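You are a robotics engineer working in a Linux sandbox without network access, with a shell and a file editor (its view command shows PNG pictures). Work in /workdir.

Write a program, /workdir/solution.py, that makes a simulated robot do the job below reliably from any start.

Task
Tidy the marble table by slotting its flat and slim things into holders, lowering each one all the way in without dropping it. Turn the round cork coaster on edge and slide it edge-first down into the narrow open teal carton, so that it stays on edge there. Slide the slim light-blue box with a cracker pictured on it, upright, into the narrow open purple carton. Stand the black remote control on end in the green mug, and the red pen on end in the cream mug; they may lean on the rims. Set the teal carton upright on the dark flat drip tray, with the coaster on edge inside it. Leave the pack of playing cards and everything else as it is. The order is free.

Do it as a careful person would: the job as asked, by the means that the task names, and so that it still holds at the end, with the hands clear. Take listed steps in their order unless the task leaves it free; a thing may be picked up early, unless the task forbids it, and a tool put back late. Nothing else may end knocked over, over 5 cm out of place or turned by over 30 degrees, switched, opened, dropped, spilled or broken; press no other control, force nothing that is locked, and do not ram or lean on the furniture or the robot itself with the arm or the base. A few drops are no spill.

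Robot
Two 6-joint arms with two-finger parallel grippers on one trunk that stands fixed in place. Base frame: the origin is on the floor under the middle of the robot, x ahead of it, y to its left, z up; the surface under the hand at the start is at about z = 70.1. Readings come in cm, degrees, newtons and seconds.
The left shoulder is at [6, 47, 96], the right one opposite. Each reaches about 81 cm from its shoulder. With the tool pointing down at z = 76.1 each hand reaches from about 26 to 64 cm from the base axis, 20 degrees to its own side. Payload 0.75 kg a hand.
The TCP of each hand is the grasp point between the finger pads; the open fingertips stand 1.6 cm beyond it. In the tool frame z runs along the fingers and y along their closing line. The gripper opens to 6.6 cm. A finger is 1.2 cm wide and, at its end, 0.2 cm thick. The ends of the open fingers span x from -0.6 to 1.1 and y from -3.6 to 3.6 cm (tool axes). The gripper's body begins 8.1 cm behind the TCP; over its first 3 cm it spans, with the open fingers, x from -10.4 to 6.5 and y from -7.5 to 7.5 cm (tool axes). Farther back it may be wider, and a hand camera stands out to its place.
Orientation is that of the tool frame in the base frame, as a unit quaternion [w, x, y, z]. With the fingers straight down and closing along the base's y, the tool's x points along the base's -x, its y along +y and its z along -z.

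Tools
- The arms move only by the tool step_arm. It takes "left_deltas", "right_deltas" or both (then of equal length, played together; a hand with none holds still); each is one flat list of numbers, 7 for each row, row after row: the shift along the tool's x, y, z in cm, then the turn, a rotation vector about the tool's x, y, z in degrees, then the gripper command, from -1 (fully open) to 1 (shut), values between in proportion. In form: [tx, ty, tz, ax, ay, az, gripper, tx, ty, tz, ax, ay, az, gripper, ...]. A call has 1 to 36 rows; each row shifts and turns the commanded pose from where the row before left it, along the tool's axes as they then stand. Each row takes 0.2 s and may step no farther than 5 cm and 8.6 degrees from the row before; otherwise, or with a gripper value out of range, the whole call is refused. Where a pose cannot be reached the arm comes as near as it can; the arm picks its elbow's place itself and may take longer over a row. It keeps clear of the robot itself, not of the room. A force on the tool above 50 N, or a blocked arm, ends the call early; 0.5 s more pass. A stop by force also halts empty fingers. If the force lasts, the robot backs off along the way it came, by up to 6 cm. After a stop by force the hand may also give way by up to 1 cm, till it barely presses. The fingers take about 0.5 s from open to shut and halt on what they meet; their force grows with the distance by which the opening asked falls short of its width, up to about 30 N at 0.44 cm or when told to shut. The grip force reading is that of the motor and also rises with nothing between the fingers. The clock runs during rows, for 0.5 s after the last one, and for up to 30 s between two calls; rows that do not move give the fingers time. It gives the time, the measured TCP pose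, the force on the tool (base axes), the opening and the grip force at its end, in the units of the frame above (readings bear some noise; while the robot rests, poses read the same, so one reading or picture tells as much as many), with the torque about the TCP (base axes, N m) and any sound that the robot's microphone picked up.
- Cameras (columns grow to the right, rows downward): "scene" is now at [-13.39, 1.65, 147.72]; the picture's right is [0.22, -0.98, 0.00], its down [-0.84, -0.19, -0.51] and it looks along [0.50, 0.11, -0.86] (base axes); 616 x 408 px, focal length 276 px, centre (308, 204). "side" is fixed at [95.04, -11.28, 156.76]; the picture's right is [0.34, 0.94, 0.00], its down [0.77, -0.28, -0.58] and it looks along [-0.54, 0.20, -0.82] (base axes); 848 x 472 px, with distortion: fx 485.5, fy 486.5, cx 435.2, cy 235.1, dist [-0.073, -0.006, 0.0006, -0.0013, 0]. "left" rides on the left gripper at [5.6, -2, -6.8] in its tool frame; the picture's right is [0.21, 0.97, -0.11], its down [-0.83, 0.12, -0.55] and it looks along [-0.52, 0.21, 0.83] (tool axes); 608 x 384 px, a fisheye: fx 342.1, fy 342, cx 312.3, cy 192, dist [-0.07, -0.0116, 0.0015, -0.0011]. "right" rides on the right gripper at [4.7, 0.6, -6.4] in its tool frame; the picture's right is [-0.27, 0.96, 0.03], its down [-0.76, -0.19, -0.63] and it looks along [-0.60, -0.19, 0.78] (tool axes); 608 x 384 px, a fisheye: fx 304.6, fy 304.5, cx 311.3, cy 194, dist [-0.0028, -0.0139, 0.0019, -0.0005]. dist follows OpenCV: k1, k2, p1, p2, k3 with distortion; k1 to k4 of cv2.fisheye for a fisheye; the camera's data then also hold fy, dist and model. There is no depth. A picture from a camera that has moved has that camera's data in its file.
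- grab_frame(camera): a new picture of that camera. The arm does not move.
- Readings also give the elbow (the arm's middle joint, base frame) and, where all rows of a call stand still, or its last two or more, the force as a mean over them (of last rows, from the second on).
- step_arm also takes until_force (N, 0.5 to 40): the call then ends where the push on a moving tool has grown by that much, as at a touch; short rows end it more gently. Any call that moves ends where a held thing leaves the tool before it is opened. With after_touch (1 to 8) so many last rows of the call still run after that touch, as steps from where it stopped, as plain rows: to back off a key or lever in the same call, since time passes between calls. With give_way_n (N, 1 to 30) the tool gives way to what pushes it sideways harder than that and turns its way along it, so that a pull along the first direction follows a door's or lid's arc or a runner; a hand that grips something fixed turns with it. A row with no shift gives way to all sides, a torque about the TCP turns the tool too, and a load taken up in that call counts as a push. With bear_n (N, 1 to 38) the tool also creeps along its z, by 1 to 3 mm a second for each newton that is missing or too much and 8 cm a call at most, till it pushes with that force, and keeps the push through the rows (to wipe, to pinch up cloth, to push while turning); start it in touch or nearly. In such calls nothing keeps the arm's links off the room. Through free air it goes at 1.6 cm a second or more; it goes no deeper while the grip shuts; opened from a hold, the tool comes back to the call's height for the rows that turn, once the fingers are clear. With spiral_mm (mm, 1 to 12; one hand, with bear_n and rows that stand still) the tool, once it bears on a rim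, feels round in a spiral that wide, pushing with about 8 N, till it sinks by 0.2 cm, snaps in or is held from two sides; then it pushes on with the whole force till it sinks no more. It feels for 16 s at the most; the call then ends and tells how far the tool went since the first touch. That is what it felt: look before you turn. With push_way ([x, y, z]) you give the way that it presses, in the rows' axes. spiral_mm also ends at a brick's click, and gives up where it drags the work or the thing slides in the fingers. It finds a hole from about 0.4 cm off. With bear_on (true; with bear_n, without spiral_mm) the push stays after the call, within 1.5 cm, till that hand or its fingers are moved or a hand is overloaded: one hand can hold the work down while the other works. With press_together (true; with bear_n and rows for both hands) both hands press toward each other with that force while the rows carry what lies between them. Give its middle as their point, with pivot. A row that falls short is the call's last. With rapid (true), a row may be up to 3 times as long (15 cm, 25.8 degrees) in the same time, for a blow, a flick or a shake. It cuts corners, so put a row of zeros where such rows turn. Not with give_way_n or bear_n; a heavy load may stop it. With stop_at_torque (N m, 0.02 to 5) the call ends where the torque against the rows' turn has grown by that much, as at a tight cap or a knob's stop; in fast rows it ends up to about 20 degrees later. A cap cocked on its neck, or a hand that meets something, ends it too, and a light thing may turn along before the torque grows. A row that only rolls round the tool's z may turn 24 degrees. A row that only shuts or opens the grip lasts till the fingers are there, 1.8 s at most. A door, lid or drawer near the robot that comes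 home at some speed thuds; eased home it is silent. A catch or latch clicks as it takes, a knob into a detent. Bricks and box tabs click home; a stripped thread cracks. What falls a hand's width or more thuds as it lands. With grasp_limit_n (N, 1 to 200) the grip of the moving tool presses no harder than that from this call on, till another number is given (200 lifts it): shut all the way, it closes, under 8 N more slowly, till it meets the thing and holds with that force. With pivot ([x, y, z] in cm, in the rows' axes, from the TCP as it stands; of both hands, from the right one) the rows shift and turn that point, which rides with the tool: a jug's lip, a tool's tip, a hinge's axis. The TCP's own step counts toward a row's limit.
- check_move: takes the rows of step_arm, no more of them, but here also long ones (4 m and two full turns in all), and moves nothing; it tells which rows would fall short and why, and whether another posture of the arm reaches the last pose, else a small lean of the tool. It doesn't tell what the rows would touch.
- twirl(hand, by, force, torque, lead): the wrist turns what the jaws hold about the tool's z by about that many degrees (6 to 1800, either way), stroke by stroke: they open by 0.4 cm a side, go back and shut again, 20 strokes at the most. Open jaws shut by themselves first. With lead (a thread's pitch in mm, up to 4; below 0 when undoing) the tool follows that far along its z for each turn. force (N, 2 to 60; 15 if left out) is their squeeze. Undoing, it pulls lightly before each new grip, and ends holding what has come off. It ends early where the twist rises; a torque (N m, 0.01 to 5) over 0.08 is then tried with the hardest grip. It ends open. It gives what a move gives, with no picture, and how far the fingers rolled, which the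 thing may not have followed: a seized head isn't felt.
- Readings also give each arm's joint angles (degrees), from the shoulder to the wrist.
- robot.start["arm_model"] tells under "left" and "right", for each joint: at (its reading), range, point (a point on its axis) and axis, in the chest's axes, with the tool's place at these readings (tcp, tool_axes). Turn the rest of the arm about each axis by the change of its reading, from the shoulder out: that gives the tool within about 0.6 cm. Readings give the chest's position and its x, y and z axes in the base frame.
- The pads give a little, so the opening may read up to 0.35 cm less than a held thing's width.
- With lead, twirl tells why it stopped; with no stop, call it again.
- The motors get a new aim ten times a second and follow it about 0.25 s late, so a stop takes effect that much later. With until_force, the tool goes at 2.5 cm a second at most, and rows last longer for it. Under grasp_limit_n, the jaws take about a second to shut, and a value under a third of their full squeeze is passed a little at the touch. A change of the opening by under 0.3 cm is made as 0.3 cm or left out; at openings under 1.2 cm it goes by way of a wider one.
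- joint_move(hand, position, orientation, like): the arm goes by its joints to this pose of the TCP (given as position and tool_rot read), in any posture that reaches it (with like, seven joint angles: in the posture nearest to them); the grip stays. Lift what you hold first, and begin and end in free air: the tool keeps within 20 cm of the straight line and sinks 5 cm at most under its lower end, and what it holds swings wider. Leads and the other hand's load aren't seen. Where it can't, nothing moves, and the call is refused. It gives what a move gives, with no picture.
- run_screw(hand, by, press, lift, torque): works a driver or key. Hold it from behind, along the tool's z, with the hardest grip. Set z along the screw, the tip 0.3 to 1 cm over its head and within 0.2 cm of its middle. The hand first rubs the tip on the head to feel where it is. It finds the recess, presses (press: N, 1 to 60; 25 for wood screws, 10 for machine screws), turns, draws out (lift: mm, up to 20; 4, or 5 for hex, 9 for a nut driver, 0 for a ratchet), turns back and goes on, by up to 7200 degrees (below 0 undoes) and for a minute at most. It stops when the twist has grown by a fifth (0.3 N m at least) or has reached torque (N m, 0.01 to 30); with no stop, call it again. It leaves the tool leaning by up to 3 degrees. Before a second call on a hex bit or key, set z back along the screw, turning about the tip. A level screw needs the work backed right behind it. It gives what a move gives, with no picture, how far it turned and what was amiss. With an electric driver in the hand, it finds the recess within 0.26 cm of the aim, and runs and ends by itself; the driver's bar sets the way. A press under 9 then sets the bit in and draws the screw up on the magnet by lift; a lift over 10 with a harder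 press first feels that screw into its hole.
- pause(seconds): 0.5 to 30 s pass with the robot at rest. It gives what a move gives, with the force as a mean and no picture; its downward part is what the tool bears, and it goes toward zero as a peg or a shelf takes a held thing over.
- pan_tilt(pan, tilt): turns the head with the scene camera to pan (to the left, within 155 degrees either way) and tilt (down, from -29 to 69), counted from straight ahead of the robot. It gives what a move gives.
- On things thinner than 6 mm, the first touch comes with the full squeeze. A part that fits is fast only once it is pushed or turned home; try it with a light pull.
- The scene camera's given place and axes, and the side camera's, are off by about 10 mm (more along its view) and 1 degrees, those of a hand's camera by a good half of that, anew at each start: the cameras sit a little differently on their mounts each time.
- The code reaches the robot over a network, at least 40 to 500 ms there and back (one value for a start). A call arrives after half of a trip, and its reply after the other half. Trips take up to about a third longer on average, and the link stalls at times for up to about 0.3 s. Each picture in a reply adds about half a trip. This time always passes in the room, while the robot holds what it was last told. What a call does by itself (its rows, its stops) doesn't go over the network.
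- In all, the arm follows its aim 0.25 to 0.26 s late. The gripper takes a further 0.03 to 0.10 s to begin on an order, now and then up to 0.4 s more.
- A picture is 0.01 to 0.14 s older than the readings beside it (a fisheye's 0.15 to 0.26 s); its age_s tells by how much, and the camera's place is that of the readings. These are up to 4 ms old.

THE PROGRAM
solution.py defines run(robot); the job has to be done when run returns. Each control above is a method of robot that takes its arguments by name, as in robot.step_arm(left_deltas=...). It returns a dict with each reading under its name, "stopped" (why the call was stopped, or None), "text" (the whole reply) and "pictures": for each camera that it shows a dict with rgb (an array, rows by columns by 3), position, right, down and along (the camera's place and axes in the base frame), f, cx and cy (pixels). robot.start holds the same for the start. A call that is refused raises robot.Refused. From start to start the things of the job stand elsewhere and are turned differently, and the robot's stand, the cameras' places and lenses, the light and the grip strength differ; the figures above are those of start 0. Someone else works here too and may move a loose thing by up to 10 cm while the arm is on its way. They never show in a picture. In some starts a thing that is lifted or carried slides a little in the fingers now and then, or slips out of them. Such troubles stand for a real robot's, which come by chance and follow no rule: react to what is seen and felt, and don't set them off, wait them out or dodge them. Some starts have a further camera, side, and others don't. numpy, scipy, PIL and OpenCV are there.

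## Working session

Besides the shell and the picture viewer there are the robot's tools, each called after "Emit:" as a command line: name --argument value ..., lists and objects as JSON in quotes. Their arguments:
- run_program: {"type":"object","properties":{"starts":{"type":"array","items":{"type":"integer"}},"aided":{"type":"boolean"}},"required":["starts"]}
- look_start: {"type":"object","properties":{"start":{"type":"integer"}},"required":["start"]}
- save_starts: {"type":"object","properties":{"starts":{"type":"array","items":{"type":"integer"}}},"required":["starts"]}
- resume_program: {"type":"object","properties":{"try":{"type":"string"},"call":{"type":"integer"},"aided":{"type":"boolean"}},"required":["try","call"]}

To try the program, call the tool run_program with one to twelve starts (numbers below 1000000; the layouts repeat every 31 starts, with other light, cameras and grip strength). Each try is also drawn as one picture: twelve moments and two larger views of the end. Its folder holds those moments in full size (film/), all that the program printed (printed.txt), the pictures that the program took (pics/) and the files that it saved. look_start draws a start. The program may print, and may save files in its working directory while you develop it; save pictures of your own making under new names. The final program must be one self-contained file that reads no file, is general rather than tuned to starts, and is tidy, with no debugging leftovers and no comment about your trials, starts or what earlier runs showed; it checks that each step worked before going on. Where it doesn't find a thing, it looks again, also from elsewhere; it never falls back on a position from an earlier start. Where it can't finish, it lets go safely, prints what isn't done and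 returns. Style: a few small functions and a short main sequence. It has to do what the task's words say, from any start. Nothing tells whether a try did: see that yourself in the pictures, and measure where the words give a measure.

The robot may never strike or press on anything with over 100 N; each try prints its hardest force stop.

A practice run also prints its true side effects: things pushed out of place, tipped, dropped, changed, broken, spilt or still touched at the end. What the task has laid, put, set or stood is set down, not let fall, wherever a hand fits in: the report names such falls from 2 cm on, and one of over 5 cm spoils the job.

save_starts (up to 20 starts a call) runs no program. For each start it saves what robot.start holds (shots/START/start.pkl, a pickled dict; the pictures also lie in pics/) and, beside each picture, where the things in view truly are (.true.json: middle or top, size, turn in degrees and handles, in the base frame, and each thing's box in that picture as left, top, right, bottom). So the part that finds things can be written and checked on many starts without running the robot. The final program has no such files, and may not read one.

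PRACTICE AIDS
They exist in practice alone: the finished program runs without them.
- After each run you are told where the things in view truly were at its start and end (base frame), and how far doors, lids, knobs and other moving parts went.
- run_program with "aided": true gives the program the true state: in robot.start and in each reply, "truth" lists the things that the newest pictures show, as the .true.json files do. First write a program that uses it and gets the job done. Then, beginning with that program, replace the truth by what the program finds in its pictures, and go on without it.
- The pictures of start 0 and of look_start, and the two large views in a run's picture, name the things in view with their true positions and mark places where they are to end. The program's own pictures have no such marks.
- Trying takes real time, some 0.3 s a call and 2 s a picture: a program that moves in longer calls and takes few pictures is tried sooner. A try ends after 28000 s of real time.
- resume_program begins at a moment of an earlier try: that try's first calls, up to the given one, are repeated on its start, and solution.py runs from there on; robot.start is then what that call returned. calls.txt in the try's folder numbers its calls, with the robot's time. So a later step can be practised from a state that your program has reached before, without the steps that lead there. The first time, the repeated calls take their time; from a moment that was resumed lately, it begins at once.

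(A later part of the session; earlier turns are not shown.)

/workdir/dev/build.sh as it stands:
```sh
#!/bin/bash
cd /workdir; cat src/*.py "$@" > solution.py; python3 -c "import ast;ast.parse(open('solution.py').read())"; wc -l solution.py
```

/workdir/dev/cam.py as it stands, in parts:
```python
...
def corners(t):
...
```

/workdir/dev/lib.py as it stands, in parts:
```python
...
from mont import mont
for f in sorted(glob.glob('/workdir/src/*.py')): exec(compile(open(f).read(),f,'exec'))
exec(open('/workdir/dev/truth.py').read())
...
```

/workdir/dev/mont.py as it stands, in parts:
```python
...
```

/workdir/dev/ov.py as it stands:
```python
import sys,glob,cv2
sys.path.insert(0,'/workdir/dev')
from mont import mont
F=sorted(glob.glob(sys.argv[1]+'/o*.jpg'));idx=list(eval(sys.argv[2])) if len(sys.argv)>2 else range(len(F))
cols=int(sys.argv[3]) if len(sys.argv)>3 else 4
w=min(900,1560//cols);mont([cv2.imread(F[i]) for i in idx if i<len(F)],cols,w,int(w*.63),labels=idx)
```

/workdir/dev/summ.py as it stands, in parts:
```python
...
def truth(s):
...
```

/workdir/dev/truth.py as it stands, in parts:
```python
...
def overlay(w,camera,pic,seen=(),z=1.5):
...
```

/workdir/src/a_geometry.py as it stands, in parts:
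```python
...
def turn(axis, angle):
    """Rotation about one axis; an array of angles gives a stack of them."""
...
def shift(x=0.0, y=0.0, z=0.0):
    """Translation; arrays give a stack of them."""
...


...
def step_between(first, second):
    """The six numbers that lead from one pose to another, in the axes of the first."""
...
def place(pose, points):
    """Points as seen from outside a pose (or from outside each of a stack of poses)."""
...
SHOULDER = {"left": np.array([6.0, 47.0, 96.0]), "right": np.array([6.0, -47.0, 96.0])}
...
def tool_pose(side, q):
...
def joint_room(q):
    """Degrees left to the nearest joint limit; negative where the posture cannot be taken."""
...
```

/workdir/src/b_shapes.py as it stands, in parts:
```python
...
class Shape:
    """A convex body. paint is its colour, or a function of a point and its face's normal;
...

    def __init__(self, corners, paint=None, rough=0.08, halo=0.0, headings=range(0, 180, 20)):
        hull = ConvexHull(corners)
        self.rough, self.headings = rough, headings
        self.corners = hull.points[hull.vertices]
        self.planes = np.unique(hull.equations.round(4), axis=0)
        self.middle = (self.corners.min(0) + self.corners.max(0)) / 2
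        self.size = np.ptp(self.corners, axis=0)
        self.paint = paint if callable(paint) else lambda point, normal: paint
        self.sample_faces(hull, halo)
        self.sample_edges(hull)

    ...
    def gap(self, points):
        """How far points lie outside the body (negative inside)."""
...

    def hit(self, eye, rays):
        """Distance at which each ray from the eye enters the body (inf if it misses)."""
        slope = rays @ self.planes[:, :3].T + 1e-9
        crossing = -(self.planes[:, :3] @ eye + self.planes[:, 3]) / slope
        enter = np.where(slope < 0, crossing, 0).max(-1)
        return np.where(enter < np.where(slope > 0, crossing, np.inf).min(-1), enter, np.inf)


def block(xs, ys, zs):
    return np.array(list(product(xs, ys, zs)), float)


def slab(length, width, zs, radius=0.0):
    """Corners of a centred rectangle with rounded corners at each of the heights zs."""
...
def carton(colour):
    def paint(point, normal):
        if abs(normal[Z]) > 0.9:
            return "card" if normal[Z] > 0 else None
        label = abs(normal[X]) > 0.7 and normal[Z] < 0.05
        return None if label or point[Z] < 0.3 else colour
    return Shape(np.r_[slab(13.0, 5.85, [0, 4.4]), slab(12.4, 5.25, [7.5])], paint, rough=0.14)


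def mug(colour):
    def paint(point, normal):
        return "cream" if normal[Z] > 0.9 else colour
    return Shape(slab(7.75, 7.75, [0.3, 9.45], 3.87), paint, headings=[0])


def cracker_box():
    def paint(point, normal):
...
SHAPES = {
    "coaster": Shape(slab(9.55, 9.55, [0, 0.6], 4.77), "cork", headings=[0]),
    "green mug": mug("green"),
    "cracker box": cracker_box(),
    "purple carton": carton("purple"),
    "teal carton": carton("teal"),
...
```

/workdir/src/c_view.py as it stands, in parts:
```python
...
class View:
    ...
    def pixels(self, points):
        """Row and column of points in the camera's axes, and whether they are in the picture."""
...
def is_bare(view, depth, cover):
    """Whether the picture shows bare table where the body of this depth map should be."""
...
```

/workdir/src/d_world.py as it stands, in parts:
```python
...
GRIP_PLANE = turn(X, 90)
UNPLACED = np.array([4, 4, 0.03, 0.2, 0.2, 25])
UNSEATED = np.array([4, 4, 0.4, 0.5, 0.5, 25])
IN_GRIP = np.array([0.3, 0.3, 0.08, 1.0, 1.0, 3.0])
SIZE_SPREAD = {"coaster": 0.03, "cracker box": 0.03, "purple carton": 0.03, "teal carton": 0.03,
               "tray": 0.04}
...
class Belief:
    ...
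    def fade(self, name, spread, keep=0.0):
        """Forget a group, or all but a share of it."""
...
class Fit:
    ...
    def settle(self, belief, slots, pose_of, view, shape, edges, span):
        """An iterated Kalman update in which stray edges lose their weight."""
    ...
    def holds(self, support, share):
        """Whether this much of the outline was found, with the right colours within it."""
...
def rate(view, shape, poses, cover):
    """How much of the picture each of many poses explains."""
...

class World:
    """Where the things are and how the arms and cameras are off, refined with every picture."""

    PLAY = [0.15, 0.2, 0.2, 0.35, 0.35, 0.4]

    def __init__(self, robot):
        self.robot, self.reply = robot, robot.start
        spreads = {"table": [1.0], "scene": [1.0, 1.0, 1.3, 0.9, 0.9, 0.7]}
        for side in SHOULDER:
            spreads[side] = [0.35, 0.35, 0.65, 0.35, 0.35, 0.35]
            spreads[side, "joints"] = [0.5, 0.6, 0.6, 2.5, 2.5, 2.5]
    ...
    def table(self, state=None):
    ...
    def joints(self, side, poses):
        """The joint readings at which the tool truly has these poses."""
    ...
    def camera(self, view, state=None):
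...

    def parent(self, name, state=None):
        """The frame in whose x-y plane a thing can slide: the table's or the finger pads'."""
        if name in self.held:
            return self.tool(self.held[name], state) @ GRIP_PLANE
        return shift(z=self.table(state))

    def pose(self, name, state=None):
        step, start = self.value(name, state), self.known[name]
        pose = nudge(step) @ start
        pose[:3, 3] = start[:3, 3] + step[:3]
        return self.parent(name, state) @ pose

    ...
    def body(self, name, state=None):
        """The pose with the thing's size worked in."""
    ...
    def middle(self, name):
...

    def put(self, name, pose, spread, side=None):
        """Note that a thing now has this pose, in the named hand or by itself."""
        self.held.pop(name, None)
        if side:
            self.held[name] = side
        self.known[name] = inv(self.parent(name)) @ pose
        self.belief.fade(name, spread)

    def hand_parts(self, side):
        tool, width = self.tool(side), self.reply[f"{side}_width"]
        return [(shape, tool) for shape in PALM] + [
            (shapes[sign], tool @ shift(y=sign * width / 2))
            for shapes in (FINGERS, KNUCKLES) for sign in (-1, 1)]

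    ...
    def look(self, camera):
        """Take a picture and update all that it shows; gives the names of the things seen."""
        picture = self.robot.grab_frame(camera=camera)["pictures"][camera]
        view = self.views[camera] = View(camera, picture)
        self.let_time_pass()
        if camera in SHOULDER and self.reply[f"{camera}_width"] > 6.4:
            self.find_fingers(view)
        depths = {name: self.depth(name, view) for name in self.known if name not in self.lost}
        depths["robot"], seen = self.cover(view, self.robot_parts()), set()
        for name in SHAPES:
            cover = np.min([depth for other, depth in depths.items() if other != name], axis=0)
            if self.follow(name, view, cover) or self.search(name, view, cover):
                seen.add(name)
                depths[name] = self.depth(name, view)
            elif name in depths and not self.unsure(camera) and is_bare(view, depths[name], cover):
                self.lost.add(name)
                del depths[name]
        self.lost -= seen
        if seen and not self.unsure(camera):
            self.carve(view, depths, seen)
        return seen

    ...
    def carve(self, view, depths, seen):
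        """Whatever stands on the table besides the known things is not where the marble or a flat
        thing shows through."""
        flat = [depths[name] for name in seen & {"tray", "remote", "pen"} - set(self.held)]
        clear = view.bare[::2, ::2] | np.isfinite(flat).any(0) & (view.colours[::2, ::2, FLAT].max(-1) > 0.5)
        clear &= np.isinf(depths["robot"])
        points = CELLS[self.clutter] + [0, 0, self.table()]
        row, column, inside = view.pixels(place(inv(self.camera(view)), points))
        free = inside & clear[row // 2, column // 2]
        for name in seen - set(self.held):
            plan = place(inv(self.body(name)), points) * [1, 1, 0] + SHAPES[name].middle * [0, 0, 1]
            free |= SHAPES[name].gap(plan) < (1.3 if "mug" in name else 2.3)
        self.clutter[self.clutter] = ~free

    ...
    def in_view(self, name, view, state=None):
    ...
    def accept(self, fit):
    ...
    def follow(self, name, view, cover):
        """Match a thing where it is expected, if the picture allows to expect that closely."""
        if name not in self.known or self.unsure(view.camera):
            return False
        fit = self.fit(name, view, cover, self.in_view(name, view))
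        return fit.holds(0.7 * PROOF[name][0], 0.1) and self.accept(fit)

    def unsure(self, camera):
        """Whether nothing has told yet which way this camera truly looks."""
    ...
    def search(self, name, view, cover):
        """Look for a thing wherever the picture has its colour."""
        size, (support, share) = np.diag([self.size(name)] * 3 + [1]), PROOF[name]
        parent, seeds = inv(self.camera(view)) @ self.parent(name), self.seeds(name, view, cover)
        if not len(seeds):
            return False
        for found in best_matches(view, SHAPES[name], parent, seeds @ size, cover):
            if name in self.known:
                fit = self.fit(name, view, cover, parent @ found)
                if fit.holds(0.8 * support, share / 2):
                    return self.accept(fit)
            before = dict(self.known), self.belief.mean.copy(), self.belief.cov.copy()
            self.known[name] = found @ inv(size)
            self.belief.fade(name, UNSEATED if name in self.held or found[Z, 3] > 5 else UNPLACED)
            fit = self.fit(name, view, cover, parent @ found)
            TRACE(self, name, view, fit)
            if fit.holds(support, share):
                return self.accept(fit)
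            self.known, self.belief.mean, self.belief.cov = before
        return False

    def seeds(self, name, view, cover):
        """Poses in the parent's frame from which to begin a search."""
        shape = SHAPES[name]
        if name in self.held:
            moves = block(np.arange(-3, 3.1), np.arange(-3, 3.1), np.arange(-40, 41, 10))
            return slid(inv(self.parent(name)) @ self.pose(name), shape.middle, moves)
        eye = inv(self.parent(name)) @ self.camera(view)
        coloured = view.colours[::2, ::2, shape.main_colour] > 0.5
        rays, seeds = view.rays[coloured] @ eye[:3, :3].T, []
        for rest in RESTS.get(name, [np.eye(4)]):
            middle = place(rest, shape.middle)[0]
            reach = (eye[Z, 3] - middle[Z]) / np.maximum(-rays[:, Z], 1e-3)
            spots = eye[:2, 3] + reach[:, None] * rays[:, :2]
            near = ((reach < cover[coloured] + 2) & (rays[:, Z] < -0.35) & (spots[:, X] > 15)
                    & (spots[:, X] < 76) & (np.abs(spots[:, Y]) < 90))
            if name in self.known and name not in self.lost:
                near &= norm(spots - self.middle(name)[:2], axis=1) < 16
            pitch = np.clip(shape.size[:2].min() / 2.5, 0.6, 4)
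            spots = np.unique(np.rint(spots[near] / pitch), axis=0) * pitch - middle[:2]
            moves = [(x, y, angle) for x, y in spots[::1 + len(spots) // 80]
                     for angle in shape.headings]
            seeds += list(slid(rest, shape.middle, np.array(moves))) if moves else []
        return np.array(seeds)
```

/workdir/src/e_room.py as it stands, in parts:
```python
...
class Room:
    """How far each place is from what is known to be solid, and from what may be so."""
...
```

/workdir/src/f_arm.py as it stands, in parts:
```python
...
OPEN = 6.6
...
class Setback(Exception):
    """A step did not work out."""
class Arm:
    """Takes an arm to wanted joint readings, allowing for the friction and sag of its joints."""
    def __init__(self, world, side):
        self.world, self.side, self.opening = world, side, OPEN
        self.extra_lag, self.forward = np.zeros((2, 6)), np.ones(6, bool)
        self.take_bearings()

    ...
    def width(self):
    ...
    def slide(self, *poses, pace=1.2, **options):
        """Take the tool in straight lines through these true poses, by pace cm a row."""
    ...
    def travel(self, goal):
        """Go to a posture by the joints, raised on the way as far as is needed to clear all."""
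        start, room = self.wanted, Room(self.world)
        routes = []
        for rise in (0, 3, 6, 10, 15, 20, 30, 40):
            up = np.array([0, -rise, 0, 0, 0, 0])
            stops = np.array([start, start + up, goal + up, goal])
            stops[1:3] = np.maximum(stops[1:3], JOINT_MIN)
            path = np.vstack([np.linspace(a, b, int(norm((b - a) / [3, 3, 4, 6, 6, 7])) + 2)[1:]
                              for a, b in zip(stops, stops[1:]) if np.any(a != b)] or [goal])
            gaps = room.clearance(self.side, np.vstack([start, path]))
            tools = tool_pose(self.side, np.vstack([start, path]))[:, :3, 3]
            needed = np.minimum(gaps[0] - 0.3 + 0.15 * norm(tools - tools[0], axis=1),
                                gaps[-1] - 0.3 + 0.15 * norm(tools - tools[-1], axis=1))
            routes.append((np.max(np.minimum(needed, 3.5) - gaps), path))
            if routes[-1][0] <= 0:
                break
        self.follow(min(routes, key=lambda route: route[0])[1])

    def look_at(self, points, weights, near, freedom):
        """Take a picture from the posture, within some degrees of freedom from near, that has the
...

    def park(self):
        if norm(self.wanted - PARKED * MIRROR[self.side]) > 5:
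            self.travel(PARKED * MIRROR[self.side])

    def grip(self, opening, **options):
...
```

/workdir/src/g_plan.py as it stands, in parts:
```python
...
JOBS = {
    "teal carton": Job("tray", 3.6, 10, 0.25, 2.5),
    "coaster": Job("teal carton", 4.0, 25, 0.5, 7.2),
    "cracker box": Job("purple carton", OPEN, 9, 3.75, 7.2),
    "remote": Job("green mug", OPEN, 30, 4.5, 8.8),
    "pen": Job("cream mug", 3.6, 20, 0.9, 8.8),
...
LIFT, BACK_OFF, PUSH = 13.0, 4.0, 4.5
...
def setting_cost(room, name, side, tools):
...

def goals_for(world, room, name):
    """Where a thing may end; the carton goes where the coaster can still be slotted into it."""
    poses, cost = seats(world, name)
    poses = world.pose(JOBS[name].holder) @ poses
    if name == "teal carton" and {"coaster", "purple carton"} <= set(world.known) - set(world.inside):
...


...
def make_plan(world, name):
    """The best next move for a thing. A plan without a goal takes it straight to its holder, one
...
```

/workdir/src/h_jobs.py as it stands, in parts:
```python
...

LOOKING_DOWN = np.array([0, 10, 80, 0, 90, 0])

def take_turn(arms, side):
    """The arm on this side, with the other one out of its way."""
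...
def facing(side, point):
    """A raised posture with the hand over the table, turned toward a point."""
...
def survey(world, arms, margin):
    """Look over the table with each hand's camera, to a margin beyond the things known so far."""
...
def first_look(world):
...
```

```bash
cd /workdir && export OMP_NUM_THREADS=1 && cat > dev/ed.py <<'E'
def sub(f,a,b):
    f=[g for g in __import__('glob').glob('/workdir/src/*.py') if g.split('/')[-1].startswith(f)][0] if len(f)==1 else f
    s=open(f).read();assert s.count(a)==1,(f,a,s.count(a));open(f,'w').write(s.replace(a,b))
def between(f,a,b,new):
    f=[g for g in __import__('glob').glob('/workdir/src/*.py') if g.split('/')[-1].startswith(f)][0] if len(f)==1 else f
    s=open(f).read();assert s.count(a)==1,(f,a,s.count(a));i=s.index(a);j=s.index(b,i+1) if b else len(s);open(f,'w').write(s[:i]+new+s[j:])
E
python3 - <<'E'
exec(open('dev/ed.py').read())
sub('b','''    def __init__(self, corners, paint=None, rough=0.08, halo=0.0, headings=range(0, 180, 20)):
        hull = ConvexHull(corners)
        self.rough, self.headings = rough, headings
''','''    def __init__(self, corners, paint=None, rough=0.08, halo=0.0, headings=range(0, 180, 20),
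                 open_top=False):
        hull = ConvexHull(corners)
        self.rough, self.headings, self.open_top = rough, headings, open_top
''')
between('b','    def hit(','\n\ndef block','''    def hit(self, eye, rays):
        """Distance at which each ray from the eye meets the body (inf if it misses)."""
        slope = rays @ self.planes[:, :3].T + 1e-9
        crossing = -(self.planes[:, :3] @ eye + self.planes[:, 3]) / slope
        enter = np.where(slope < 0, crossing, 0).max(-1)
        leave = np.where(slope > 0, crossing, np.inf).min(-1)
        let_in = self.open_top & (eye[Z] + enter * rays[:, Z] > self.corners[:, Z].max() - 0.01)
        return np.where(enter < leave, np.where(let_in, leave, enter), np.inf)
''')
sub('b','''    return Shape(np.r_[slab(13.0, 5.85, [0, 4.4]), slab(12.4, 5.25, [7.5])], paint, rough=0.14)''','''    corners = np.r_[slab(13.0, 5.85, [0, 4.4]), slab(12.4, 5.25, [7.5])]
    return Shape(corners, paint, rough=0.14, open_top=True)''')
sub('b','paint, headings=[0])\n\n\ndef cracker','paint, headings=[0], open_top=True)\n\n\ndef cracker')
sub('d','SIZE_SPREAD =','IN_HOLDER = np.array([0.3, 0.3, 0.4, 3.0, 3.0, 5.0])\nSIZE_SPREAD =')
sub('d','''

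class World:''','''

def best_lean(view, shape, parent, start, cover, holder):
    """Tip and shift a thing within the walls of its holder until the colours agree."""
    random, best, pivot = np.random.default_rng(0), start[None], shift(*holder.middle)
    outline = shape.edges[0][::len(shape.edges[0]) // 60]
    for spread, count in ((1.6, 2400), (0.8, 800), (0.4, 400), (0.2, 200)):
        x, y, z, a, b, c = spread * random.normal(size=(6, count)) * random.random(count)
        moves = shift(x, y, z / 3) @ turn(X, 20 * a) @ turn(Y, 20 * b) @ turn(Z, 20 * c)
        tried = pivot @ moves @ inv(pivot) @ best[np.arange(count) % len(best)]
        points = place(tried, outline)
        within = (holder.gap(points) < 0) | (points[..., Z] > holder.size[Z]) | (points[..., Z] < 0.5)
        tried = np.r_[best, tried[within.all(1)]]
        best = tried[np.argsort(-rate(view, shape, parent @ tried, cover))[:8]]
    return best[0]


class World:''')
between('d','    def parent(','    def pose(','''    def parent(self, name, state=None):
        """The frame in whose x-y plane a thing can slide: the pads', a holder's or the table's."""
        if name in self.held:
            return self.tool(self.held[name], state) @ GRIP_PLANE
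        if name in self.inside:
            return self.pose(self.inside[name], state)
        return shift(z=self.table(state))

''')
between('d','    def put(','    def hand_parts','''    def put(self, name, pose, spread, keeper=None):
        """Note that a thing now has this pose: in the named hand or holder, or by itself."""
        self.held.pop(name, None)
        self.inside.pop(name, None)
        if keeper:
            (self.held if keeper in SHOULDER else self.inside)[name] = keeper
        self.known[name] = inv(self.parent(name)) @ pose
        self.belief.fade(name, spread)

    def loose(self):
        """The things that are neither in a hand nor in a holder."""
        return set(SHAPES) - set(self.held) - set(self.inside)

''')
between('d','''            if self.follow(name, view, cover) or self.search''','''        self.lost -= seen''','''            if name not in self.loose():
                cover = np.minimum(cover, ANY_BACKDROP)
            search = self.search_holder if name in self.inside else self.search
            if self.follow(name, view, cover) or search(name, view, cover):
                seen.add(name)
                depths[name] = self.depth(name, view)
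            elif (name in self.loose() & set(depths) and not self.unsure(camera)
                  and is_bare(view, depths[name], cover)):
                self.lost.add(name)
                del depths[name]
''')
sub('d','RESTS =','ANY_BACKDROP = 999.0\nRESTS =')
sub('d','self.carve(view, depths, seen)','self.carve(view, depths, seen & self.loose())')
sub('d','"pen"} - set(self.held)]','"pen"}]')
sub('d','for name in seen - set(self.held):','for name in seen:')
sub('d','''    def seeds(''','''    def search_holder(self, name, view, cover):
        """Look for a thing in any pose in which it can lean in its holder."""
        size, holder = np.diag([self.size(name)] * 3 + [1]), self.inside[name]
        parent = inv(self.camera(view)) @ self.parent(name)
        if holder in self.lost or not view.pixels(place(parent, SHAPES[holder].middle))[2].all():
            return False
        found = best_lean(view, SHAPES[name], parent, self.known[name] @ size, cover, SHAPES[holder])
        return self.adopt(name, view, cover, found @ inv(size), IN_HOLDER, (0.4, 0.15))

    def adopt(self, name, view, cover, pose, spread, proof):
        """Take a pose in the parent's frame as a thing's new one, if its outline is there."""
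        before = dict(self.known), self.belief.mean.copy(), self.belief.cov.copy()
        self.known[name] = pose
        self.belief.fade(name, spread)
        fit = self.fit(name, view, cover, self.in_view(name, view))
        TRACE(self, name, view, fit, proof)
        if fit.holds(*proof):
            return self.accept(fit)
        self.known, self.belief.mean, self.belief.cov = before
        return False

    def seeds(''')
between('d','''            before = dict(self.known), self.belief.mean.copy(), self.belief.cov.copy()
            self.known[name] = found''','''        return False

    def search_holder''','''            spread = UNSEATED if name in self.known or found[Z, 3] > 5 else UNPLACED
            proof = (0.8 * support, 0.2) if name in self.held else (support, share)
            if self.adopt(name, view, cover, found @ inv(size), spread, proof):
                return True
''')
sub('g','''def goals_for(world, room, name):
    """Where a thing may end; the carton goes where the coaster can still be slotted into it."""''','''def goals_for(world, room, name):
    """Where a thing may end; the carton goes where the coaster can still be slotted into it."""''')
s=open('src/h_jobs.py').read()
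s+='''

def missing(world, name):
    return name not in world.known or name in world.lost


def find(world, arms, name):
    """Look farther and farther afield for a thing whose place is not known."""
    if missing(world, name):
        world.look("scene")
    for margin in (10, 25, 40):
        if missing(world, name):
            survey(world, arms, margin)
    if missing(world, name):
        raise Setback(f"the {name} is nowhere to be seen")


def inspect(world, arm, name, tool):
    """Look at a thing from near a tool pose, then from elsewhere, until it is seen."""
    near = world.joints(arm.side, tool)
    near = near if joint_room(near) > 0 else facing(arm.side, world.middle(name))
    for freedom in (10, 20, 30):
        subject = world.inside.get(name, name)
        points = place(world.body(subject), SHAPES[subject].points[::10])
        points += 0.3 * (points - points.mean(0))
        if name in arm.look_at(points, np.ones(len(points)), near, freedom)[0]:
            return
        world.look("scene")
    world.put(name, world.pose(name), UNSEATED)
    world.lost.add(name)
    raise Setback(f"the {name} is not where it was")


def confirm(world, arm, name, target):
    """Look that a thing has stayed where it was; gives how far the tool is from target()."""
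    before = target()
    if name not in world.look(arm.side) and name not in world.look("scene"):
        NOTE("unconfirmed", name)
        if name in world.lost:
            raise Setback(f"the {name} is gone")
    change = step_between(before, target())
    if norm(change[:3]) > 2 or norm(change[3:]) > 10:
        raise Setback(f"the {name} or the load has shifted")
    miss = step_between(world.tool(arm.side), target())
    NOTE("confirm", name, change.round(1), miss.round(1))
    return norm(miss[:3]) + 0.05 * norm(miss[3:])


def home_in(world, arm, name, target):
    """Take the tool to target(), which is reckoned anew after each look at the named thing."""
    arm.slide(target())
    for _ in range(3):
        arm.settle()
        miss = confirm(world, arm, name, target)
        arm.slide(target())
        if miss < 0.7:
            break
    arm.settle()


def reach_for(world, arm, name, approach, opening):
    """Bring the fingers down to a thing, to the pose approach in its axes."""
    def target():
        return world.pose(name) @ approach

    def hover():
        return target() @ shift(z=-BACK_OFF) if name == "coaster" else shift(z=HOVER) @ target()

    planned, arm.opening = target(), opening
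    inspect(world, arm, name, shift(z=LIFT) @ target())
    change = step_between(planned, target())
    if norm(change[:3]) > 1 or norm(change[3:]) > 8:
        raise Setback(f"the {name} has been moved")
    arm.travel(world.joints(arm.side, shift(z=LIFT) @ target()))
    arm.way_out = [hover(), shift(z=4) @ hover(), shift(z=LIFT) @ target()]
    arm.slide(arm.way_out[1])
    confirm(world, arm, name, hover)
    home_in(world, arm, name, hover)
    arm.slide(target(), pace=0.6, free=False)
    if confirm(world, arm, name, target) > 1.3:
        raise Setback(f"the fingers did not get to the {name}")


def check_grip(world, arm, name):
    """Make sure that a thing is still between the fingers."""
    if name in world.held and arm.width() < 0.5 * JOBS[name].width:
        world.put(name, world.pose(name), UNSEATED)
        world.lost.add(name)
    if name not in world.held:
        raise Setback(f"the {name} slipped out of the fingers")


def pick(world, arm, name, plan):
    """Grasp a thing and lift it. The coaster is raised as the fingers level it, and a hand that
    leans sideways sinks as its lower finger closes."""
    job = JOBS[name]
    reach_for(world, arm, name, plan.approach, job.opening)
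    tool = world.tool(arm.side, q=arm.wanted)
    upright = abs(tool[Z, Y])
    rise = (5.8 * np.tan(np.arccos(upright)) if name == "coaster"
            else -upright * (job.opening - job.width) / 2)
    arm.opening = 0.0
    arm.slide(shift(z=rise) @ tool, pace=0.5, free=False, grasp_limit_n=job.force)
    arm.grip(0.0)
    if not 0.5 * job.width < arm.width() < 1.1 * job.width + 0.7:
        arm.slide(tool, pace=0.5, free=False)
        arm.grip(job.opening)
        raise Setback(f"the fingers missed the {name}")
    world.put(name, world.tool(arm.side) @ inv(plan.hold), IN_GRIP, arm.side)
    arm.way_out = [shift(z=LIFT) @ tool]
    arm.withdraw()
    check_grip(world, arm, name)
    world.look(arm.side)


def push(world, arm, name, plan):
    reach_for(world, arm, name, plan.approach, 0.0)
    end = world.pose(name) @ plan.goal
    arm.way_out = [shift(z=LIFT) @ end]
    arm.slide(end, pace=0.4, free=False)
    arm.withdraw()
    inspect(world, arm, name, world.tool(arm.side))


def present_hold(world, name):
    return inv(world.pose(name)) @ world.tool(world.held[name])


def let_go(world, arm, name, holder=None):
    """Open the fingers round a thing that has been set down, and take the hand clear."""
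    check_grip(world, arm, name)
    tool = world.tool(arm.side)
    world.put(name, world.pose(name), IN_HOLDER, holder)
    arm.grip(min(arm.width() + 2.4, OPEN))
    back = tool @ shift(z=-BACK_OFF)
    arm.way_out = [back, shift(z=min(JOBS[name].depth, 6)) @ back]
    arm.withdraw()
    inspect(world, arm, name, shift(z=LIFT) @ tool)


def set_down(world, arm, name, pose):
    """Put a held thing on the table."""
    tool = pose @ present_hold(world, name)
    arm.travel(world.joints(arm.side, shift(z=LIFT) @ tool))
    world.look(arm.side)
    arm.way_out = [shift(z=LIFT) @ tool]
    arm.slide(shift(z=2) @ pose @ present_hold(world, name))
    arm.slide(pose @ present_hold(world, name), pace=0.4, free=False)
    let_go(world, arm, name)


def best_seat(world, name):
    """The pose in its holder's axes in which the held thing is best set."""
    room = Room(world, name)
    goals, cost = goals_for(world, room, name)
    cost += setting_cost(room, name, world.held[name], goals @ present_hold(world, name))
    if np.isinf(cost.min()):
        raise Setback(f"the {name} cannot be put in as it is held")
    return inv(world.pose(JOBS[name].holder)) @ goals[cost.argmin()]


def slot_in(world, arm, name):
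    """Lower a held thing all the way into its holder and let it go there."""
    holder, depth = JOBS[name].holder, JOBS[name].depth

    def seated():
        return world.pose(holder) @ seat @ present_hold(world, name)

    def entry():
        return shift(z=depth + 1.5) @ seated()

    seat = best_seat(world, name)
    inspect(world, arm, holder, shift(z=depth + 5) @ seated())
    seat = best_seat(world, name)
    arm.travel(world.joints(arm.side, shift(z=depth + 5) @ seated()))
    arm.way_out = [shift(z=depth + 5) @ seated()]
    confirm(world, arm, holder, entry)
    home_in(world, arm, holder, entry)
    arm.way_out = [entry(), shift(z=depth + 5) @ seated()]
    arm.slide(shift(z=1.2) @ seated(), pace=0.6, free=False)
    confirm(world, arm, holder, seated)
    sinking = world.tool(arm.side)[Z, 3] - seated()[Z, 3]
    if sinking > 3:
        raise Setback(f"the {name} caught on the {holder}")
    arm.slide(shift(z=-sinking) @ world.tool(arm.side, q=arm.wanted), pace=0.3, free=False)
    let_go(world, arm, name, None if holder == "tray" else holder)


def advance(world, arms, name):
    """Make one move that brings a thing into its holder, or to where that can be done."""
    for needed in (name, JOBS[name].holder):
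        find(world, arms, needed)
    if name not in world.held:
        plan = make_plan(world, name)
        NOTE("PLAN", name, plan.side, round(plan.cost, 1), plan.hold is None, plan.goal is not None)
        if np.isinf(plan.cost):
            raise Setback(f"there is no room to take the {name}")
        arm = take_turn(arms, plan.side)
        if plan.hold is None:
            return push(world, arm, name, plan)
        pick(world, arm, name, plan)
        if plan.goal is not None:
            return set_down(world, arm, name, plan.goal)
    return slot_in(world, take_turn(arms, world.held[name]), name)


def is_done(world, name):
    if missing(world, name) or missing(world, JOBS[name].holder) or name in world.held:
        return False
    if name == "teal carton":
        foot = place(inv(world.pose("tray")) @ world.body(name), SHAPES[name].corners)
        return bool((np.abs(foot[:, :2]) < [11.8, 7.8]).all())
    return name in world.inside


def stow(world, arms, name):
    for _ in range(7):
        if is_done(world, name):
            return
        try:
            advance(world, arms, name)
        except Setback as setback:
            print(f"Trying again: {setback}")
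            for arm in arms.values():
                with suppress(Setback):
                    arm.withdraw()
            if name in world.held:
                with suppress(Setback):
                    check_grip(world, arms[world.held[name]], name)


def run(robot):
    world = World(robot)
    arms = {side: Arm(world, side) for side in SHOULDER}
    first_look(world)
    survey(world, arms, 15)
    for name in JOBS:
        stow(world, arms, name)
    for arm in arms.values():
        arm.park()
    world.look("scene")
    for name, job in JOBS.items():
        if not is_done(world, name):
            print(f"Not done: the {name} is not in the {job.holder}.")
'''
s=s.replace("LOOKING_DOWN = ","HOVER = 4.5\nLOOKING_DOWN = ")
open('src/h_jobs.py','w').write(s)
sub('f','''        self.extra_lag, self.forward = np''','''        self.way_out = []
        self.extra_lag, self.forward = np''')
sub('f','''    def park(''','''    def withdraw(self):
        """Leave a tight place by the poses that were noted for it."""
        poses, self.way_out = self.way_out, []
        poses = [pose for pose in poses if joint_room(self.world.joints(self.side, pose)) > -3]
        if poses:
            self.slide(*poses, pace=0.8)

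    def park(''')
sub('f','''        start, room = self.wanted, Room(self.world)
''','''        if joint_room(goal) < -4:
            raise Setback(f"the {self.side} arm cannot reach there")
        start, room = self.wanted, Room(self.world)
''')
E
cat > dev/hooks.py <<'E'
import pickle,time,traceback
exec(open('/workdir/dev/truth.py').read())
LOG=[];SAVE_LOG=True
class Tap:
    def __init__(s,r): s.r=r;s.last=None
    def __getattr__(s,k): return getattr(s.r,k)
    def grab_frame(s,camera): s.last=s.r.grab_frame(camera=camera);return s.last
def state(w):
    d={k:v for k,v in w.__dict__.items() if k not in('robot','views','belief','clutter')};d['mean']=w.belief.mean;d['cov']=w.belief.cov;d['bits']=np.packbits(w.clutter)
    return pickle.dumps(d)
def NOTE(*a): print(*a,file=open('notes.txt','a'))
def TRACE(w,name,view,fit,proof):
    if fit.holds(*proof) or name not in w.loose() or name in w.lost: NOTE('      new' if fit.holds(*proof) else '      no',name,w.middle(name),'sup %.2f share %.2f match %.2f'%(fit.support,fit.share,fit.match))
_init=World.__init__
def init(w,robot): _init(w,Tap(robot));globals()['W']=w
World.__init__=init
_look=World.look
TN={'remote':'remote control','teal carton':'peppermint tea box','purple carton':'berry tea box'}
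def look(w,camera):
    T0=w.tool(camera) if camera!='scene' else None;st=state(w);t=time.process_time()
    seen=_look(w,camera);r=w.robot.last;i=len(LOG);LOG.append(0)
    p=dict(r['pictures'][camera]);cv2.imwrite(f'o{i:03d}.jpg',overlay(w,camera,p,seen))
    if SAVE_LOG: p['rgb']=cv2.imencode('.png',p['rgb'])[1];pickle.dump((camera,p,st,r.get('truth')),open(f'l{i:03d}.pkl','wb'))
    tr=[f"T:{n[:4]} {np.array(t['centre'])-w.middle(n)} tilt {t['tilt']} z{t['foot_top_z'][0]}" for n in w.held for t in r.get('truth',[]) if t['name']==TN.get(n,n)]
    NOTE(f'  pic {i}',camera,w.reply['time_s'],' '.join(n[:4]+('*' if n in w.held else '') for n in SHAPES if n in seen),'LOST' if w.lost else '',w.lost or '',step_between(T0,w.tool(camera)).round(1) if T0 is not None else '',*tr)
    return seen
World.look=look
_follow=Arm.follow
def follow(a,path,**o):
    _follow(a,path,**o);m=a.joints()-a.wanted
    NOTE('         move',a.side[0],len(path),'to',a.wanted.round(0),'miss',(tool_pose(a.side,a.joints())-tool_pose(a.side,a.wanted))[:3,3].round(2),'w',a.width())
Arm.follow=follow
def wrapf(n):
    f=globals()[n]
    def g(*a,**k):
        NOTE('>',n,*[x for x in a if isinstance(x,str)])
        try: return f(*a,**k)
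        except Setback as e: NOTE('! SETBACK',n,e);raise
    globals()[n]=g
for n in ('pick','push','slot_in','set_down','let_go','survey'): wrapf(n)
E
dev/build.sh dev/hooks.py
```

```text
1610 solution.py
```

Emit:
run_program --starts '[1]' --aided true

```text
start 1: the program ran to its end; ended at 449 s after 223 calls; force stops 0; side effects: none; picture: runs/012_start1/film.png
truly, at the start (base frame, cm): remote control middle [31.5, -4.7, 71.1], turned -150.0 degrees; mug top [38.1, -30.0, 70.9], turned 38.0 degrees; pen middle [25.6, 11.8, 70.7], turned 126.0 degrees; mug top [58.7, -8.1, 70.9], turned 118.0 degrees; coaster middle [38.7, 31.7, 78.3], turned -83.0 degrees; tea carton top [39.0, 16.5, 70.5], turned -138.0 degrees; cracker box middle [33.8, 55.0, 76.7], turned -134.0 degrees; tea carton top [38.7, 31.7, 70.5], turned 7.0 degrees; peppermint tea box middle [39.0, 16.5, 74.1], turned -138.0 degrees; drip tray middle [63.6, 21.8, 70.9], turned -179.0 degrees; pack of cards middle [41.0, -1.3, 80.7], turned -83.0 degrees; mug middle [44.2, -0.9, 75.0], turned 7.0 degrees; berry tea box middle [38.7, 31.7, 74.1], turned 7.0 degrees; embossed glass middle [50.6, 45.9, 75.1], turned -48.0 degrees; mug middle [57.9, -6.5, 75.0], turned 118.0 degrees; mug middle [39.5, -28.9, 75.0], turned 38.0 degrees
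truly, at the end (base frame, cm): remote control middle [38.6, -30.3, 79.7], turned 153.0 degrees; mug top [38.1, -30.0, 70.9], turned 38.0 degrees; pen middle [59.6, -8.3, 76.8], turned 138.0 degrees; mug top [58.7, -8.1, 70.9], turned 118.0 degrees; coaster middle [62.1, 21.8, 74.9], turned 107.0 degrees; tea carton top [62.5, 21.8, 70.8], turned -179.0 degrees; cracker box middle [38.9, 31.9, 77.0], turned -83.0 degrees; peppermint tea box middle [62.5, 21.8, 74.4], turned -179.0 degrees; drip tray middle [63.6, 21.8, 70.9], turned -179.0 degrees; embossed glass middle [48.6, 72.2, 75.1], turned -60.0 degrees
truly, parts that move: tea box flap turns from 0 (shut) to 160 (open) degrees: 80 at the start, 80 to 80 on the way, 80 at the end
```

View /workdir/runs/012_start1/film.png

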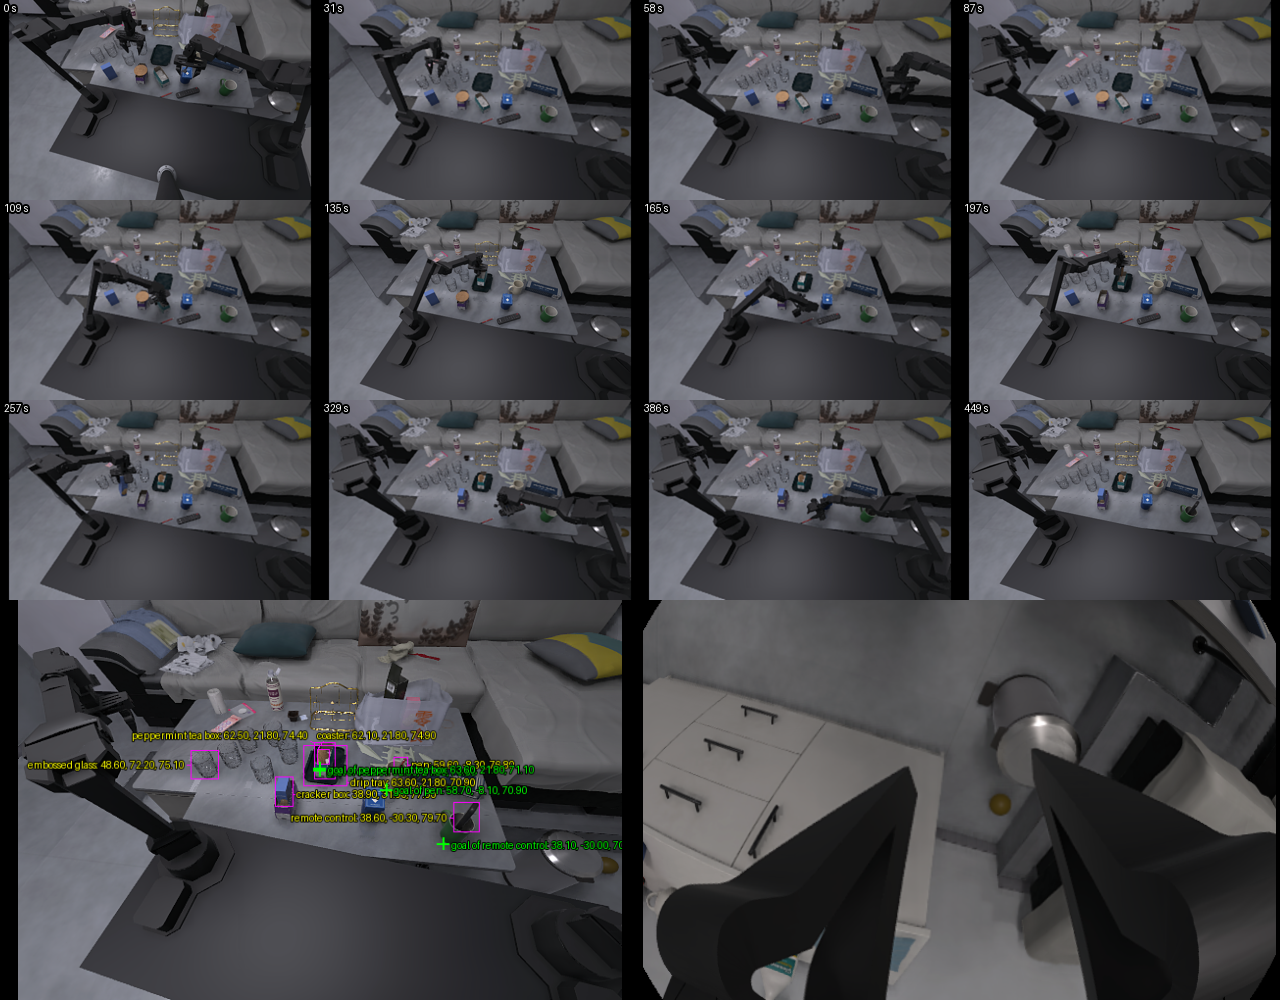

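```bash
cd /workdir && grep -v "^         move" runs/012_start1/notes.txt | tail -n +24 | cut -c1-170
```

```text
  pic 11 right 72.1 gree crea tray   [-0.1 -0.1 -0.1  0.2 -0.1  0.3]
  pic 12 right 78.2 coas purp teal crea remo pen tray   [ 0.1 -0.  -0.   0.2  0.3 -0.3]
  pic 13 scene 87.1 coas gree crac purp teal crea remo pen tray   
PLAN teal carton left 0.8 False False
> pick teal carton
  pic 14 left 98.4 coas purp teal crea tray   [-0.  -0.1  0.1 -0.   0.  -0. ]
  pic 15 left 102.6 coas purp teal   [-0.   0.  -0.1 -0.1 -0.1 -0.1]
confirm teal carton [ 0.   0.  -0.  -0.  -0.  -0.2] [ 1.1 -0.   3.6  0.3  0.   0.5]
  pic 16 left 104.9 coas purp teal   [ 0. -0.  0. -0.  0. -0.]
confirm teal carton [ 0.   0.  -0.  -0.1 -0.  -0.3] [ 0.1  0.1  0.  -0.2  0.3 -0.2]
  pic 17 left 109.2 coas purp teal   [-0.  -0.1 -0.1  0.2  0.  -0.1]
confirm teal carton [-0.   0.  -0.   0.  -0.   0.2] [ 0.   0.1 -0.  -0.1 -0.3 -0.1]
  pic 18 left 118.3 coas purp teal*   [ 0.1  0.   0.  -0.   0.2 -0.1] T:teal [0.28 0.23 0.16] tilt 1 z83.2
> slot_in teal carton
  pic 19 left 124.8 teal* tray   [ 0.   0.   0.  -0.   0.   0.1] T:teal [ 0.12 -0.17  0.15] tilt 19 z83.2
  pic 20 left 128.2 teal*   [ 0.   0.   0.  -0.1  0.   0.1] T:teal [0.2  0.03 0.14] tilt 2 z77.2
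  pic 21 scene 128.2 coas gree crac purp teal* crea remo pen tray    T:teal [ 0.57 -0.02  0.17] tilt 2 z77.2
confirm tray [-0.3  0.   0.2 -0.1  1.1 -0.2] [ 0.2 -0.   3.   0.3  0.4 -0.4]
  pic 22 left 134.4 teal*   [ 0. -0.  0.  0.  0.  0.] T:teal [ 0.52 -0.12  0.11] tilt 1 z74.6
  pic 23 scene 134.4 coas gree crac purp teal* crea remo pen tray    T:teal [ 0.84 -0.08  0.17] tilt 1 z74.6
confirm tray [-0.3  0.   0.1 -0.1  0.4 -0.1] [-0.1 -0.   0.3 -0.3  0.5  0.2]
  pic 24 left 138.7 teal* tray   [ 0. -0.  0.  0.  0. -0.] T:teal [ 0.9  -0.06  0.29] tilt 2 z71.4
confirm tray [ 0.1  0.   0.1 -0.1 -0.6  0.1] [ 0.1  0.1  1.1 -0.2 -1.1  0. ]
> let_go teal carton
  pic 25 left 148.0 teal tray   [ 0.2  0.3  0.1 -0.3  0.  -0.1]
PLAN coaster left 0.1 False False
> pick coaster
  pic 26 left 158.1 coas crac purp   [ 0.  -0.  -0.  -0.2 -0.1 -0. ]
  pic 27 left 162.9 coas crac purp   [ 0. -0. -0.  0. -0.  0.]
confirm coaster [-0.  0. -0. -0.  0. -0.] [ 0.1  4.   1.1 -0.1  0.  -0.5]
  pic 28 left 165.2 coas purp   [ 0.  -0.  -0.   0.   0.  -0.1]
confirm coaster [ 0.   0.   0.   0.  -0.  -0.1] [ 0.1 -0.  -0.   0.1 -0.3 -0. ]
  pic 29 left 171.4 coas purp   [ 0.  -0.  -0.  -0.   0.1 -0. ]
confirm coaster [ 0.   0.   0.   0.  -0.  -0.1] [-0.1  0.2 -0.1 -0.4  0.2  0.3]
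  pic 30 left 179.1 coas* purp   [-0.  -0.   0.   0.  -0.1 -0.1] T:coas [ 0.69 -0.01  0.44] tilt 16 z88.5
> slot_in coaster
  pic 31 left 186.0 coas* teal tray   [-0.1 -0.1  0.1  0.1 -0.1 -0.1] T:coas [ 0.54 -0.16  0.47] tilt 121 z96.0
  pic 32 left 189.2 coas* tray   [ 0.   0.1 -0.  -0.1  0.1  0. ] T:coas [ 0.7  -0.11  0.51] tilt 89 z83.5
  pic 33 scene 189.2 gree crac purp teal crea remo pen tray    T:coas [ 0.8  -0.08  0.56] tilt 89 z83.5
confirm teal carton [-0.5  0.   0.1  0.1  2.9  0.2] [-1.6  0.   3.3 -0.   3.6 -0. ]
  pic 34 left 195.8 coas* tray   [-0.  0. -0. -0. -0.  0.] T:coas [ 0.82 -0.18  0.55] tilt 89 z80.1
  pic 35 scene 195.8 gree crac purp teal crea remo pen tray    T:coas [ 0.85 -0.18  0.56] tilt 89 z80.1
confirm teal carton [-0.2 -0.   0.   0.   1.6  0. ] [-0.2  0.1  0.1 -0.   1.7 -0.3]
  pic 36 left 205.3 coas* teal tray   [-0.   0.2  0.  -0.2  0.   0.2] T:coas [0.88 0.11 0.71] tilt 90 z73.2
confirm teal carton [-0.  -0.   0.2  0.5 -0.1 -0.4] [-1.2 -0.6  1.6  1.4 -0.8 -0.7]
> let_go coaster teal carton
      new coaster [61.74 22.52 75.85] sup 0.47 share 1.00 match 0.82
  pic 37 left 215.7 coas teal tray   [ 0.1 -0.1  0.   0.1 -0.   0. ]
PLAN cracker box left 0.0 False False
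> pick cracker box
  pic 38 left 227.7 crac   [-0.  -0.1 -0.   0.1  0.  -0.1]
  pic 39 left 231.5 crac   [ 0.  -0.  -0.   0.1  0.  -0.1]
confirm cracker box [ 0.   0.  -0.  -0.  -0.   0.1] [-0.2 -0.   4.   0.  -0.2  0.4]
  pic 40 left 233.8 crac   [-0.  0. -0. -0. -0.  0.]
confirm cracker box [ 0. -0.  0.  0. -0. -0.] [ 0.1 -0.  -0.1  0.  -0.1 -0.2]
  pic 41 left 239.1 crac   [ 0.  -0.  -0.   0.1  0.1 -0. ]
confirm cracker box [-0.  -0.   0.   0.  -0.  -0.1] [-0.2  0.1  0.2 -0.2 -0.3 -0.2]
  pic 42 left 248.0 crac*   [-0.   0.   0.  -0.1 -0.1 -0. ] T:crac [1.15 0.05 0.63] tilt 0 z83.1
> slot_in cracker box
  pic 43 left 259.2 crac* purp   [ 0.   0.1 -0.  -0.1  0.  -0.1] T:crac [0.99 0.24 0.55] tilt 20 z82.1
  pic 44 left 261.9 crac* purp   [-0.  -0.   0.   0.1 -0.   0.1] T:crac [0.94 0.12 0.44] tilt 2 z82.8
confirm purple carton [ 0.   0.   0.   0.  -0.4 -0.1] [ 0.2  0.   3.6 -0.7 -0.1 -0.2]
  pic 45 left 267.5 crac* purp   [-0.  -0.   0.   0.1 -0.   0.1] T:crac [1.04 0.19 0.51] tilt 2 z79.3
confirm purple carton [ 0.   0.   0.  -0.  -0.2 -0.1] [-0.1  0.   0.  -0.  -0.5 -0.1]
  pic 46 left 276.4 crac* purp   [-0.  0.  0. -0. -0. -0.] T:crac [0.98 0.25 0.56] tilt 2 z71.9
confirm purple carton [-0.  -0.  -0.   0.  -0.4  0.1] [ 0.  -0.   1.3 -0.2 -0.3  0. ]
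> let_go cracker box purple carton
  pic 47 left 285.6 crac purp pen   [ 0.   0.  -0.   0.   0.   0.3]
PLAN remote right 0.6 False False
> pick remote
  pic 48 right 306.8 gree remo   [ 0.1  0.  -0.2 -0.1  0.2  0.1]
  pic 49 right 311.2 gree remo   [-0.  -0.   0.1  0.  -0.1  0. ]
confirm remote [-0.   0.  -0.   0.  -0.   0.1] [ 0.5 -0.2  3.8  0.3 -0.3  0.1]
  pic 50 right 313.5 gree remo   [-0.   0.  -0.1  0.  -0.1 -0. ]
confirm remote [-0. -0. -0.  0.  0.  0.] [-0.  -0.1  0.   0.2  0.1  0.3]
  pic 51 right 321.1 gree remo   [ 0.  -0.   0.   0.1 -0.  -0. ]
confirm remote [ 0.  0. -0.  0. -0.  0.] [ 0.3  0.2  0.1 -0.3  0.2 -0. ]
  pic 52 right 328.6 gree remo*   [ 0.1  0.   0.  -0.1  0.4 -0.1] T:remo [0.42 0.32 0.53] tilt 0 z82.7
> slot_in remote
      no cracker box [37.91 32.   76.81] sup 0.39 share 0.24 match 0.18
  pic 53 right 340.6 coas gree purp teal crea remo* pen   [ 0.1  0.   0.1  0.3  0.2 -0.3] T:remo [-0.01  0.14  0.2 ] tilt 83 z84.3
      no coaster [61.97 22.6  75.89] sup 0.00 share 0.00 match 0.00
      new cracker box [37.69 31.81 76.7 ] sup 0.41 share 0.19 match 0.04
  pic 54 right 343.4 gree crac crea remo* pen   [-0.   0.  -0.   0.   0.   0.4] T:remo [0.05 0.1  0.2 ] tilt 91 z84.9
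confirm green mug [-0.  -0.  -0.  -0.7 -0.6  0.2] [-3.7  0.1  0.7 -1.2 -1.   0.4]
      no coaster [62.55 20.98 75.56] sup 0.00 share 0.00 match 0.00
  pic 55 right 349.2 gree crac purp crea remo* pen   [-0.   0.1 -0.   0.  -0.1 -0.1] T:remo [-0.03  0.11  0.23] tilt 90 z81.3
confirm green mug [ 0.  -0.   0.  -0.3 -0.3  0.1] [-0.1 -0.3  0.1 -0.4 -0.2  0.5]
      no coaster [62.21 22.2  75.82] sup 0.00 share 0.00 match 0.00
      new cracker box [37.91 32.34 76.7 ] sup 0.76 share 0.54 match 0.48
  pic 56 right 355.3 gree crac purp teal crea remo* pen   [ 0.  0.  0. -0. -0. -0.] T:remo [0.03 0.29 0.22] tilt 89 z72.2
confirm green mug [ 0.  -0.  -0.  -0.1  1.5  0.1] [-1.3 -0.5  0.2  0.5  1.6  0.5]
> let_go remote green mug
  pic 57 right 365.6 coas gree crac purp teal crea remo pen tray   [ 0.  -0.1  0.1  0.   0.1 -0.1]
PLAN pen right 0.5 False False
> pick pen
  pic 58 right 377.6 crac purp pen   [ 0.   0.   0.1 -0.   0.1  0.2]
      no cracker box [38.46 32.2  76.64] sup 0.00 share 0.00 match 0.00
  pic 59 right 382.4 purp pen   [ 0.   0.1  0.1 -0.2  0.   0.2]
confirm pen [ 0.  0. -0. -0.  0. -0.] [ 2.4  0.6  3.   0.2 -0.1 -0.2]
      no cracker box [36.43 32.15 76.63] sup 0.00 share 0.00 match 0.00
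  pic 60 right 388.0 purp pen   [-0.1 -0.1 -0.1  0.1 -0.1  0.1]
confirm pen [-0. -0.  0. -0.  0. -0.] [-0.2 -0.   0.1 -0.  -0.3 -0.4]
      no cracker box [38.39 32.26 76.67] sup 0.00 share 0.00 match 0.00
  pic 61 right 395.7 pen   [ 0.1  0.   0.   0.   0.1 -0.2]
confirm pen [-0.   0.  -0.   0.1  0.   0.1] [ 0.2 -0.   0.3  0.5 -0.3  0.3]
  pic 62 right 402.9 crac purp pen*   [ 0.  -0.   0.   0.   0.   0.1] T:pen [0.71 0.4  0.06] tilt 1 z83.1
> slot_in pen
  pic 63 right 409.4 coas crac purp teal crea pen* tray   [ 0.1 -0.1 -0.   0.1  0.   0.1] T:pen [0.41 0.11 0.1 ] tilt 84 z83.6
      no cracker box [37.81 32.27 76.88] sup 0.60 share 0.02 match 0.02
  pic 64 right 412.8 coas teal crea pen* tray   [ 0.1  0.  -0.   0.   0.1 -0.1] T:pen [ 0.24 -0.14  0.07] tilt 90 z85.2
confirm cream mug [ 0.  -0.  -0.   0.2 -0.1 -0.3] [-2.9  0.   2.3 -0.2 -0.4 -0.7]
      no cracker box [37.92 31.71 76.74] sup 0.45 share 0.04 match 0.04
  pic 65 right 418.4 coas teal crea pen* tray   [ 0.   0.   0.  -0.1  0.   0.1] T:pen [ 0.27 -0.16  0.07] tilt 90 z81.5
confirm cream mug [ 0.  -0.  -0.  -0.1 -0.   0.1] [-0.  -0.2 -0.1  0.1  0.  -0.8]
  pic 66 right 427.6 coas teal crea pen* tray   [ 0.1 -0.1 -0.1  0.3  0.1 -0.3] T:pen [ 0.39 -0.21  0.01] tilt 89 z72.4
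confirm cream mug [-0.  -0.   0.   0.1 -0.2 -0.1] [-0.9  0.3  0.8 -0.7  0.2  0.4]
> let_go pen cream mug
      no cracker box [37.89 32.64 76.7 ] sup 0.00 share 0.00 match 0.00
      new pen [59.06 -8.24 78.41] sup 0.66 share 1.00 match 0.59
  pic 67 right 437.8 coas teal crea pen tray   [-0.3 -0.   0.1 -0.1 -0.4  0.4]
  pic 68 scene 448.8 coas crac purp teal crea remo pen tray   
```

```bash
cd /workdir && python3 dev/ov.py runs/012_start1 "[17,20,24,29,30,34,36,37,42,45,46,47,52,55,56,57,61,62,65,67]" 4
```

```text
(no output)
```

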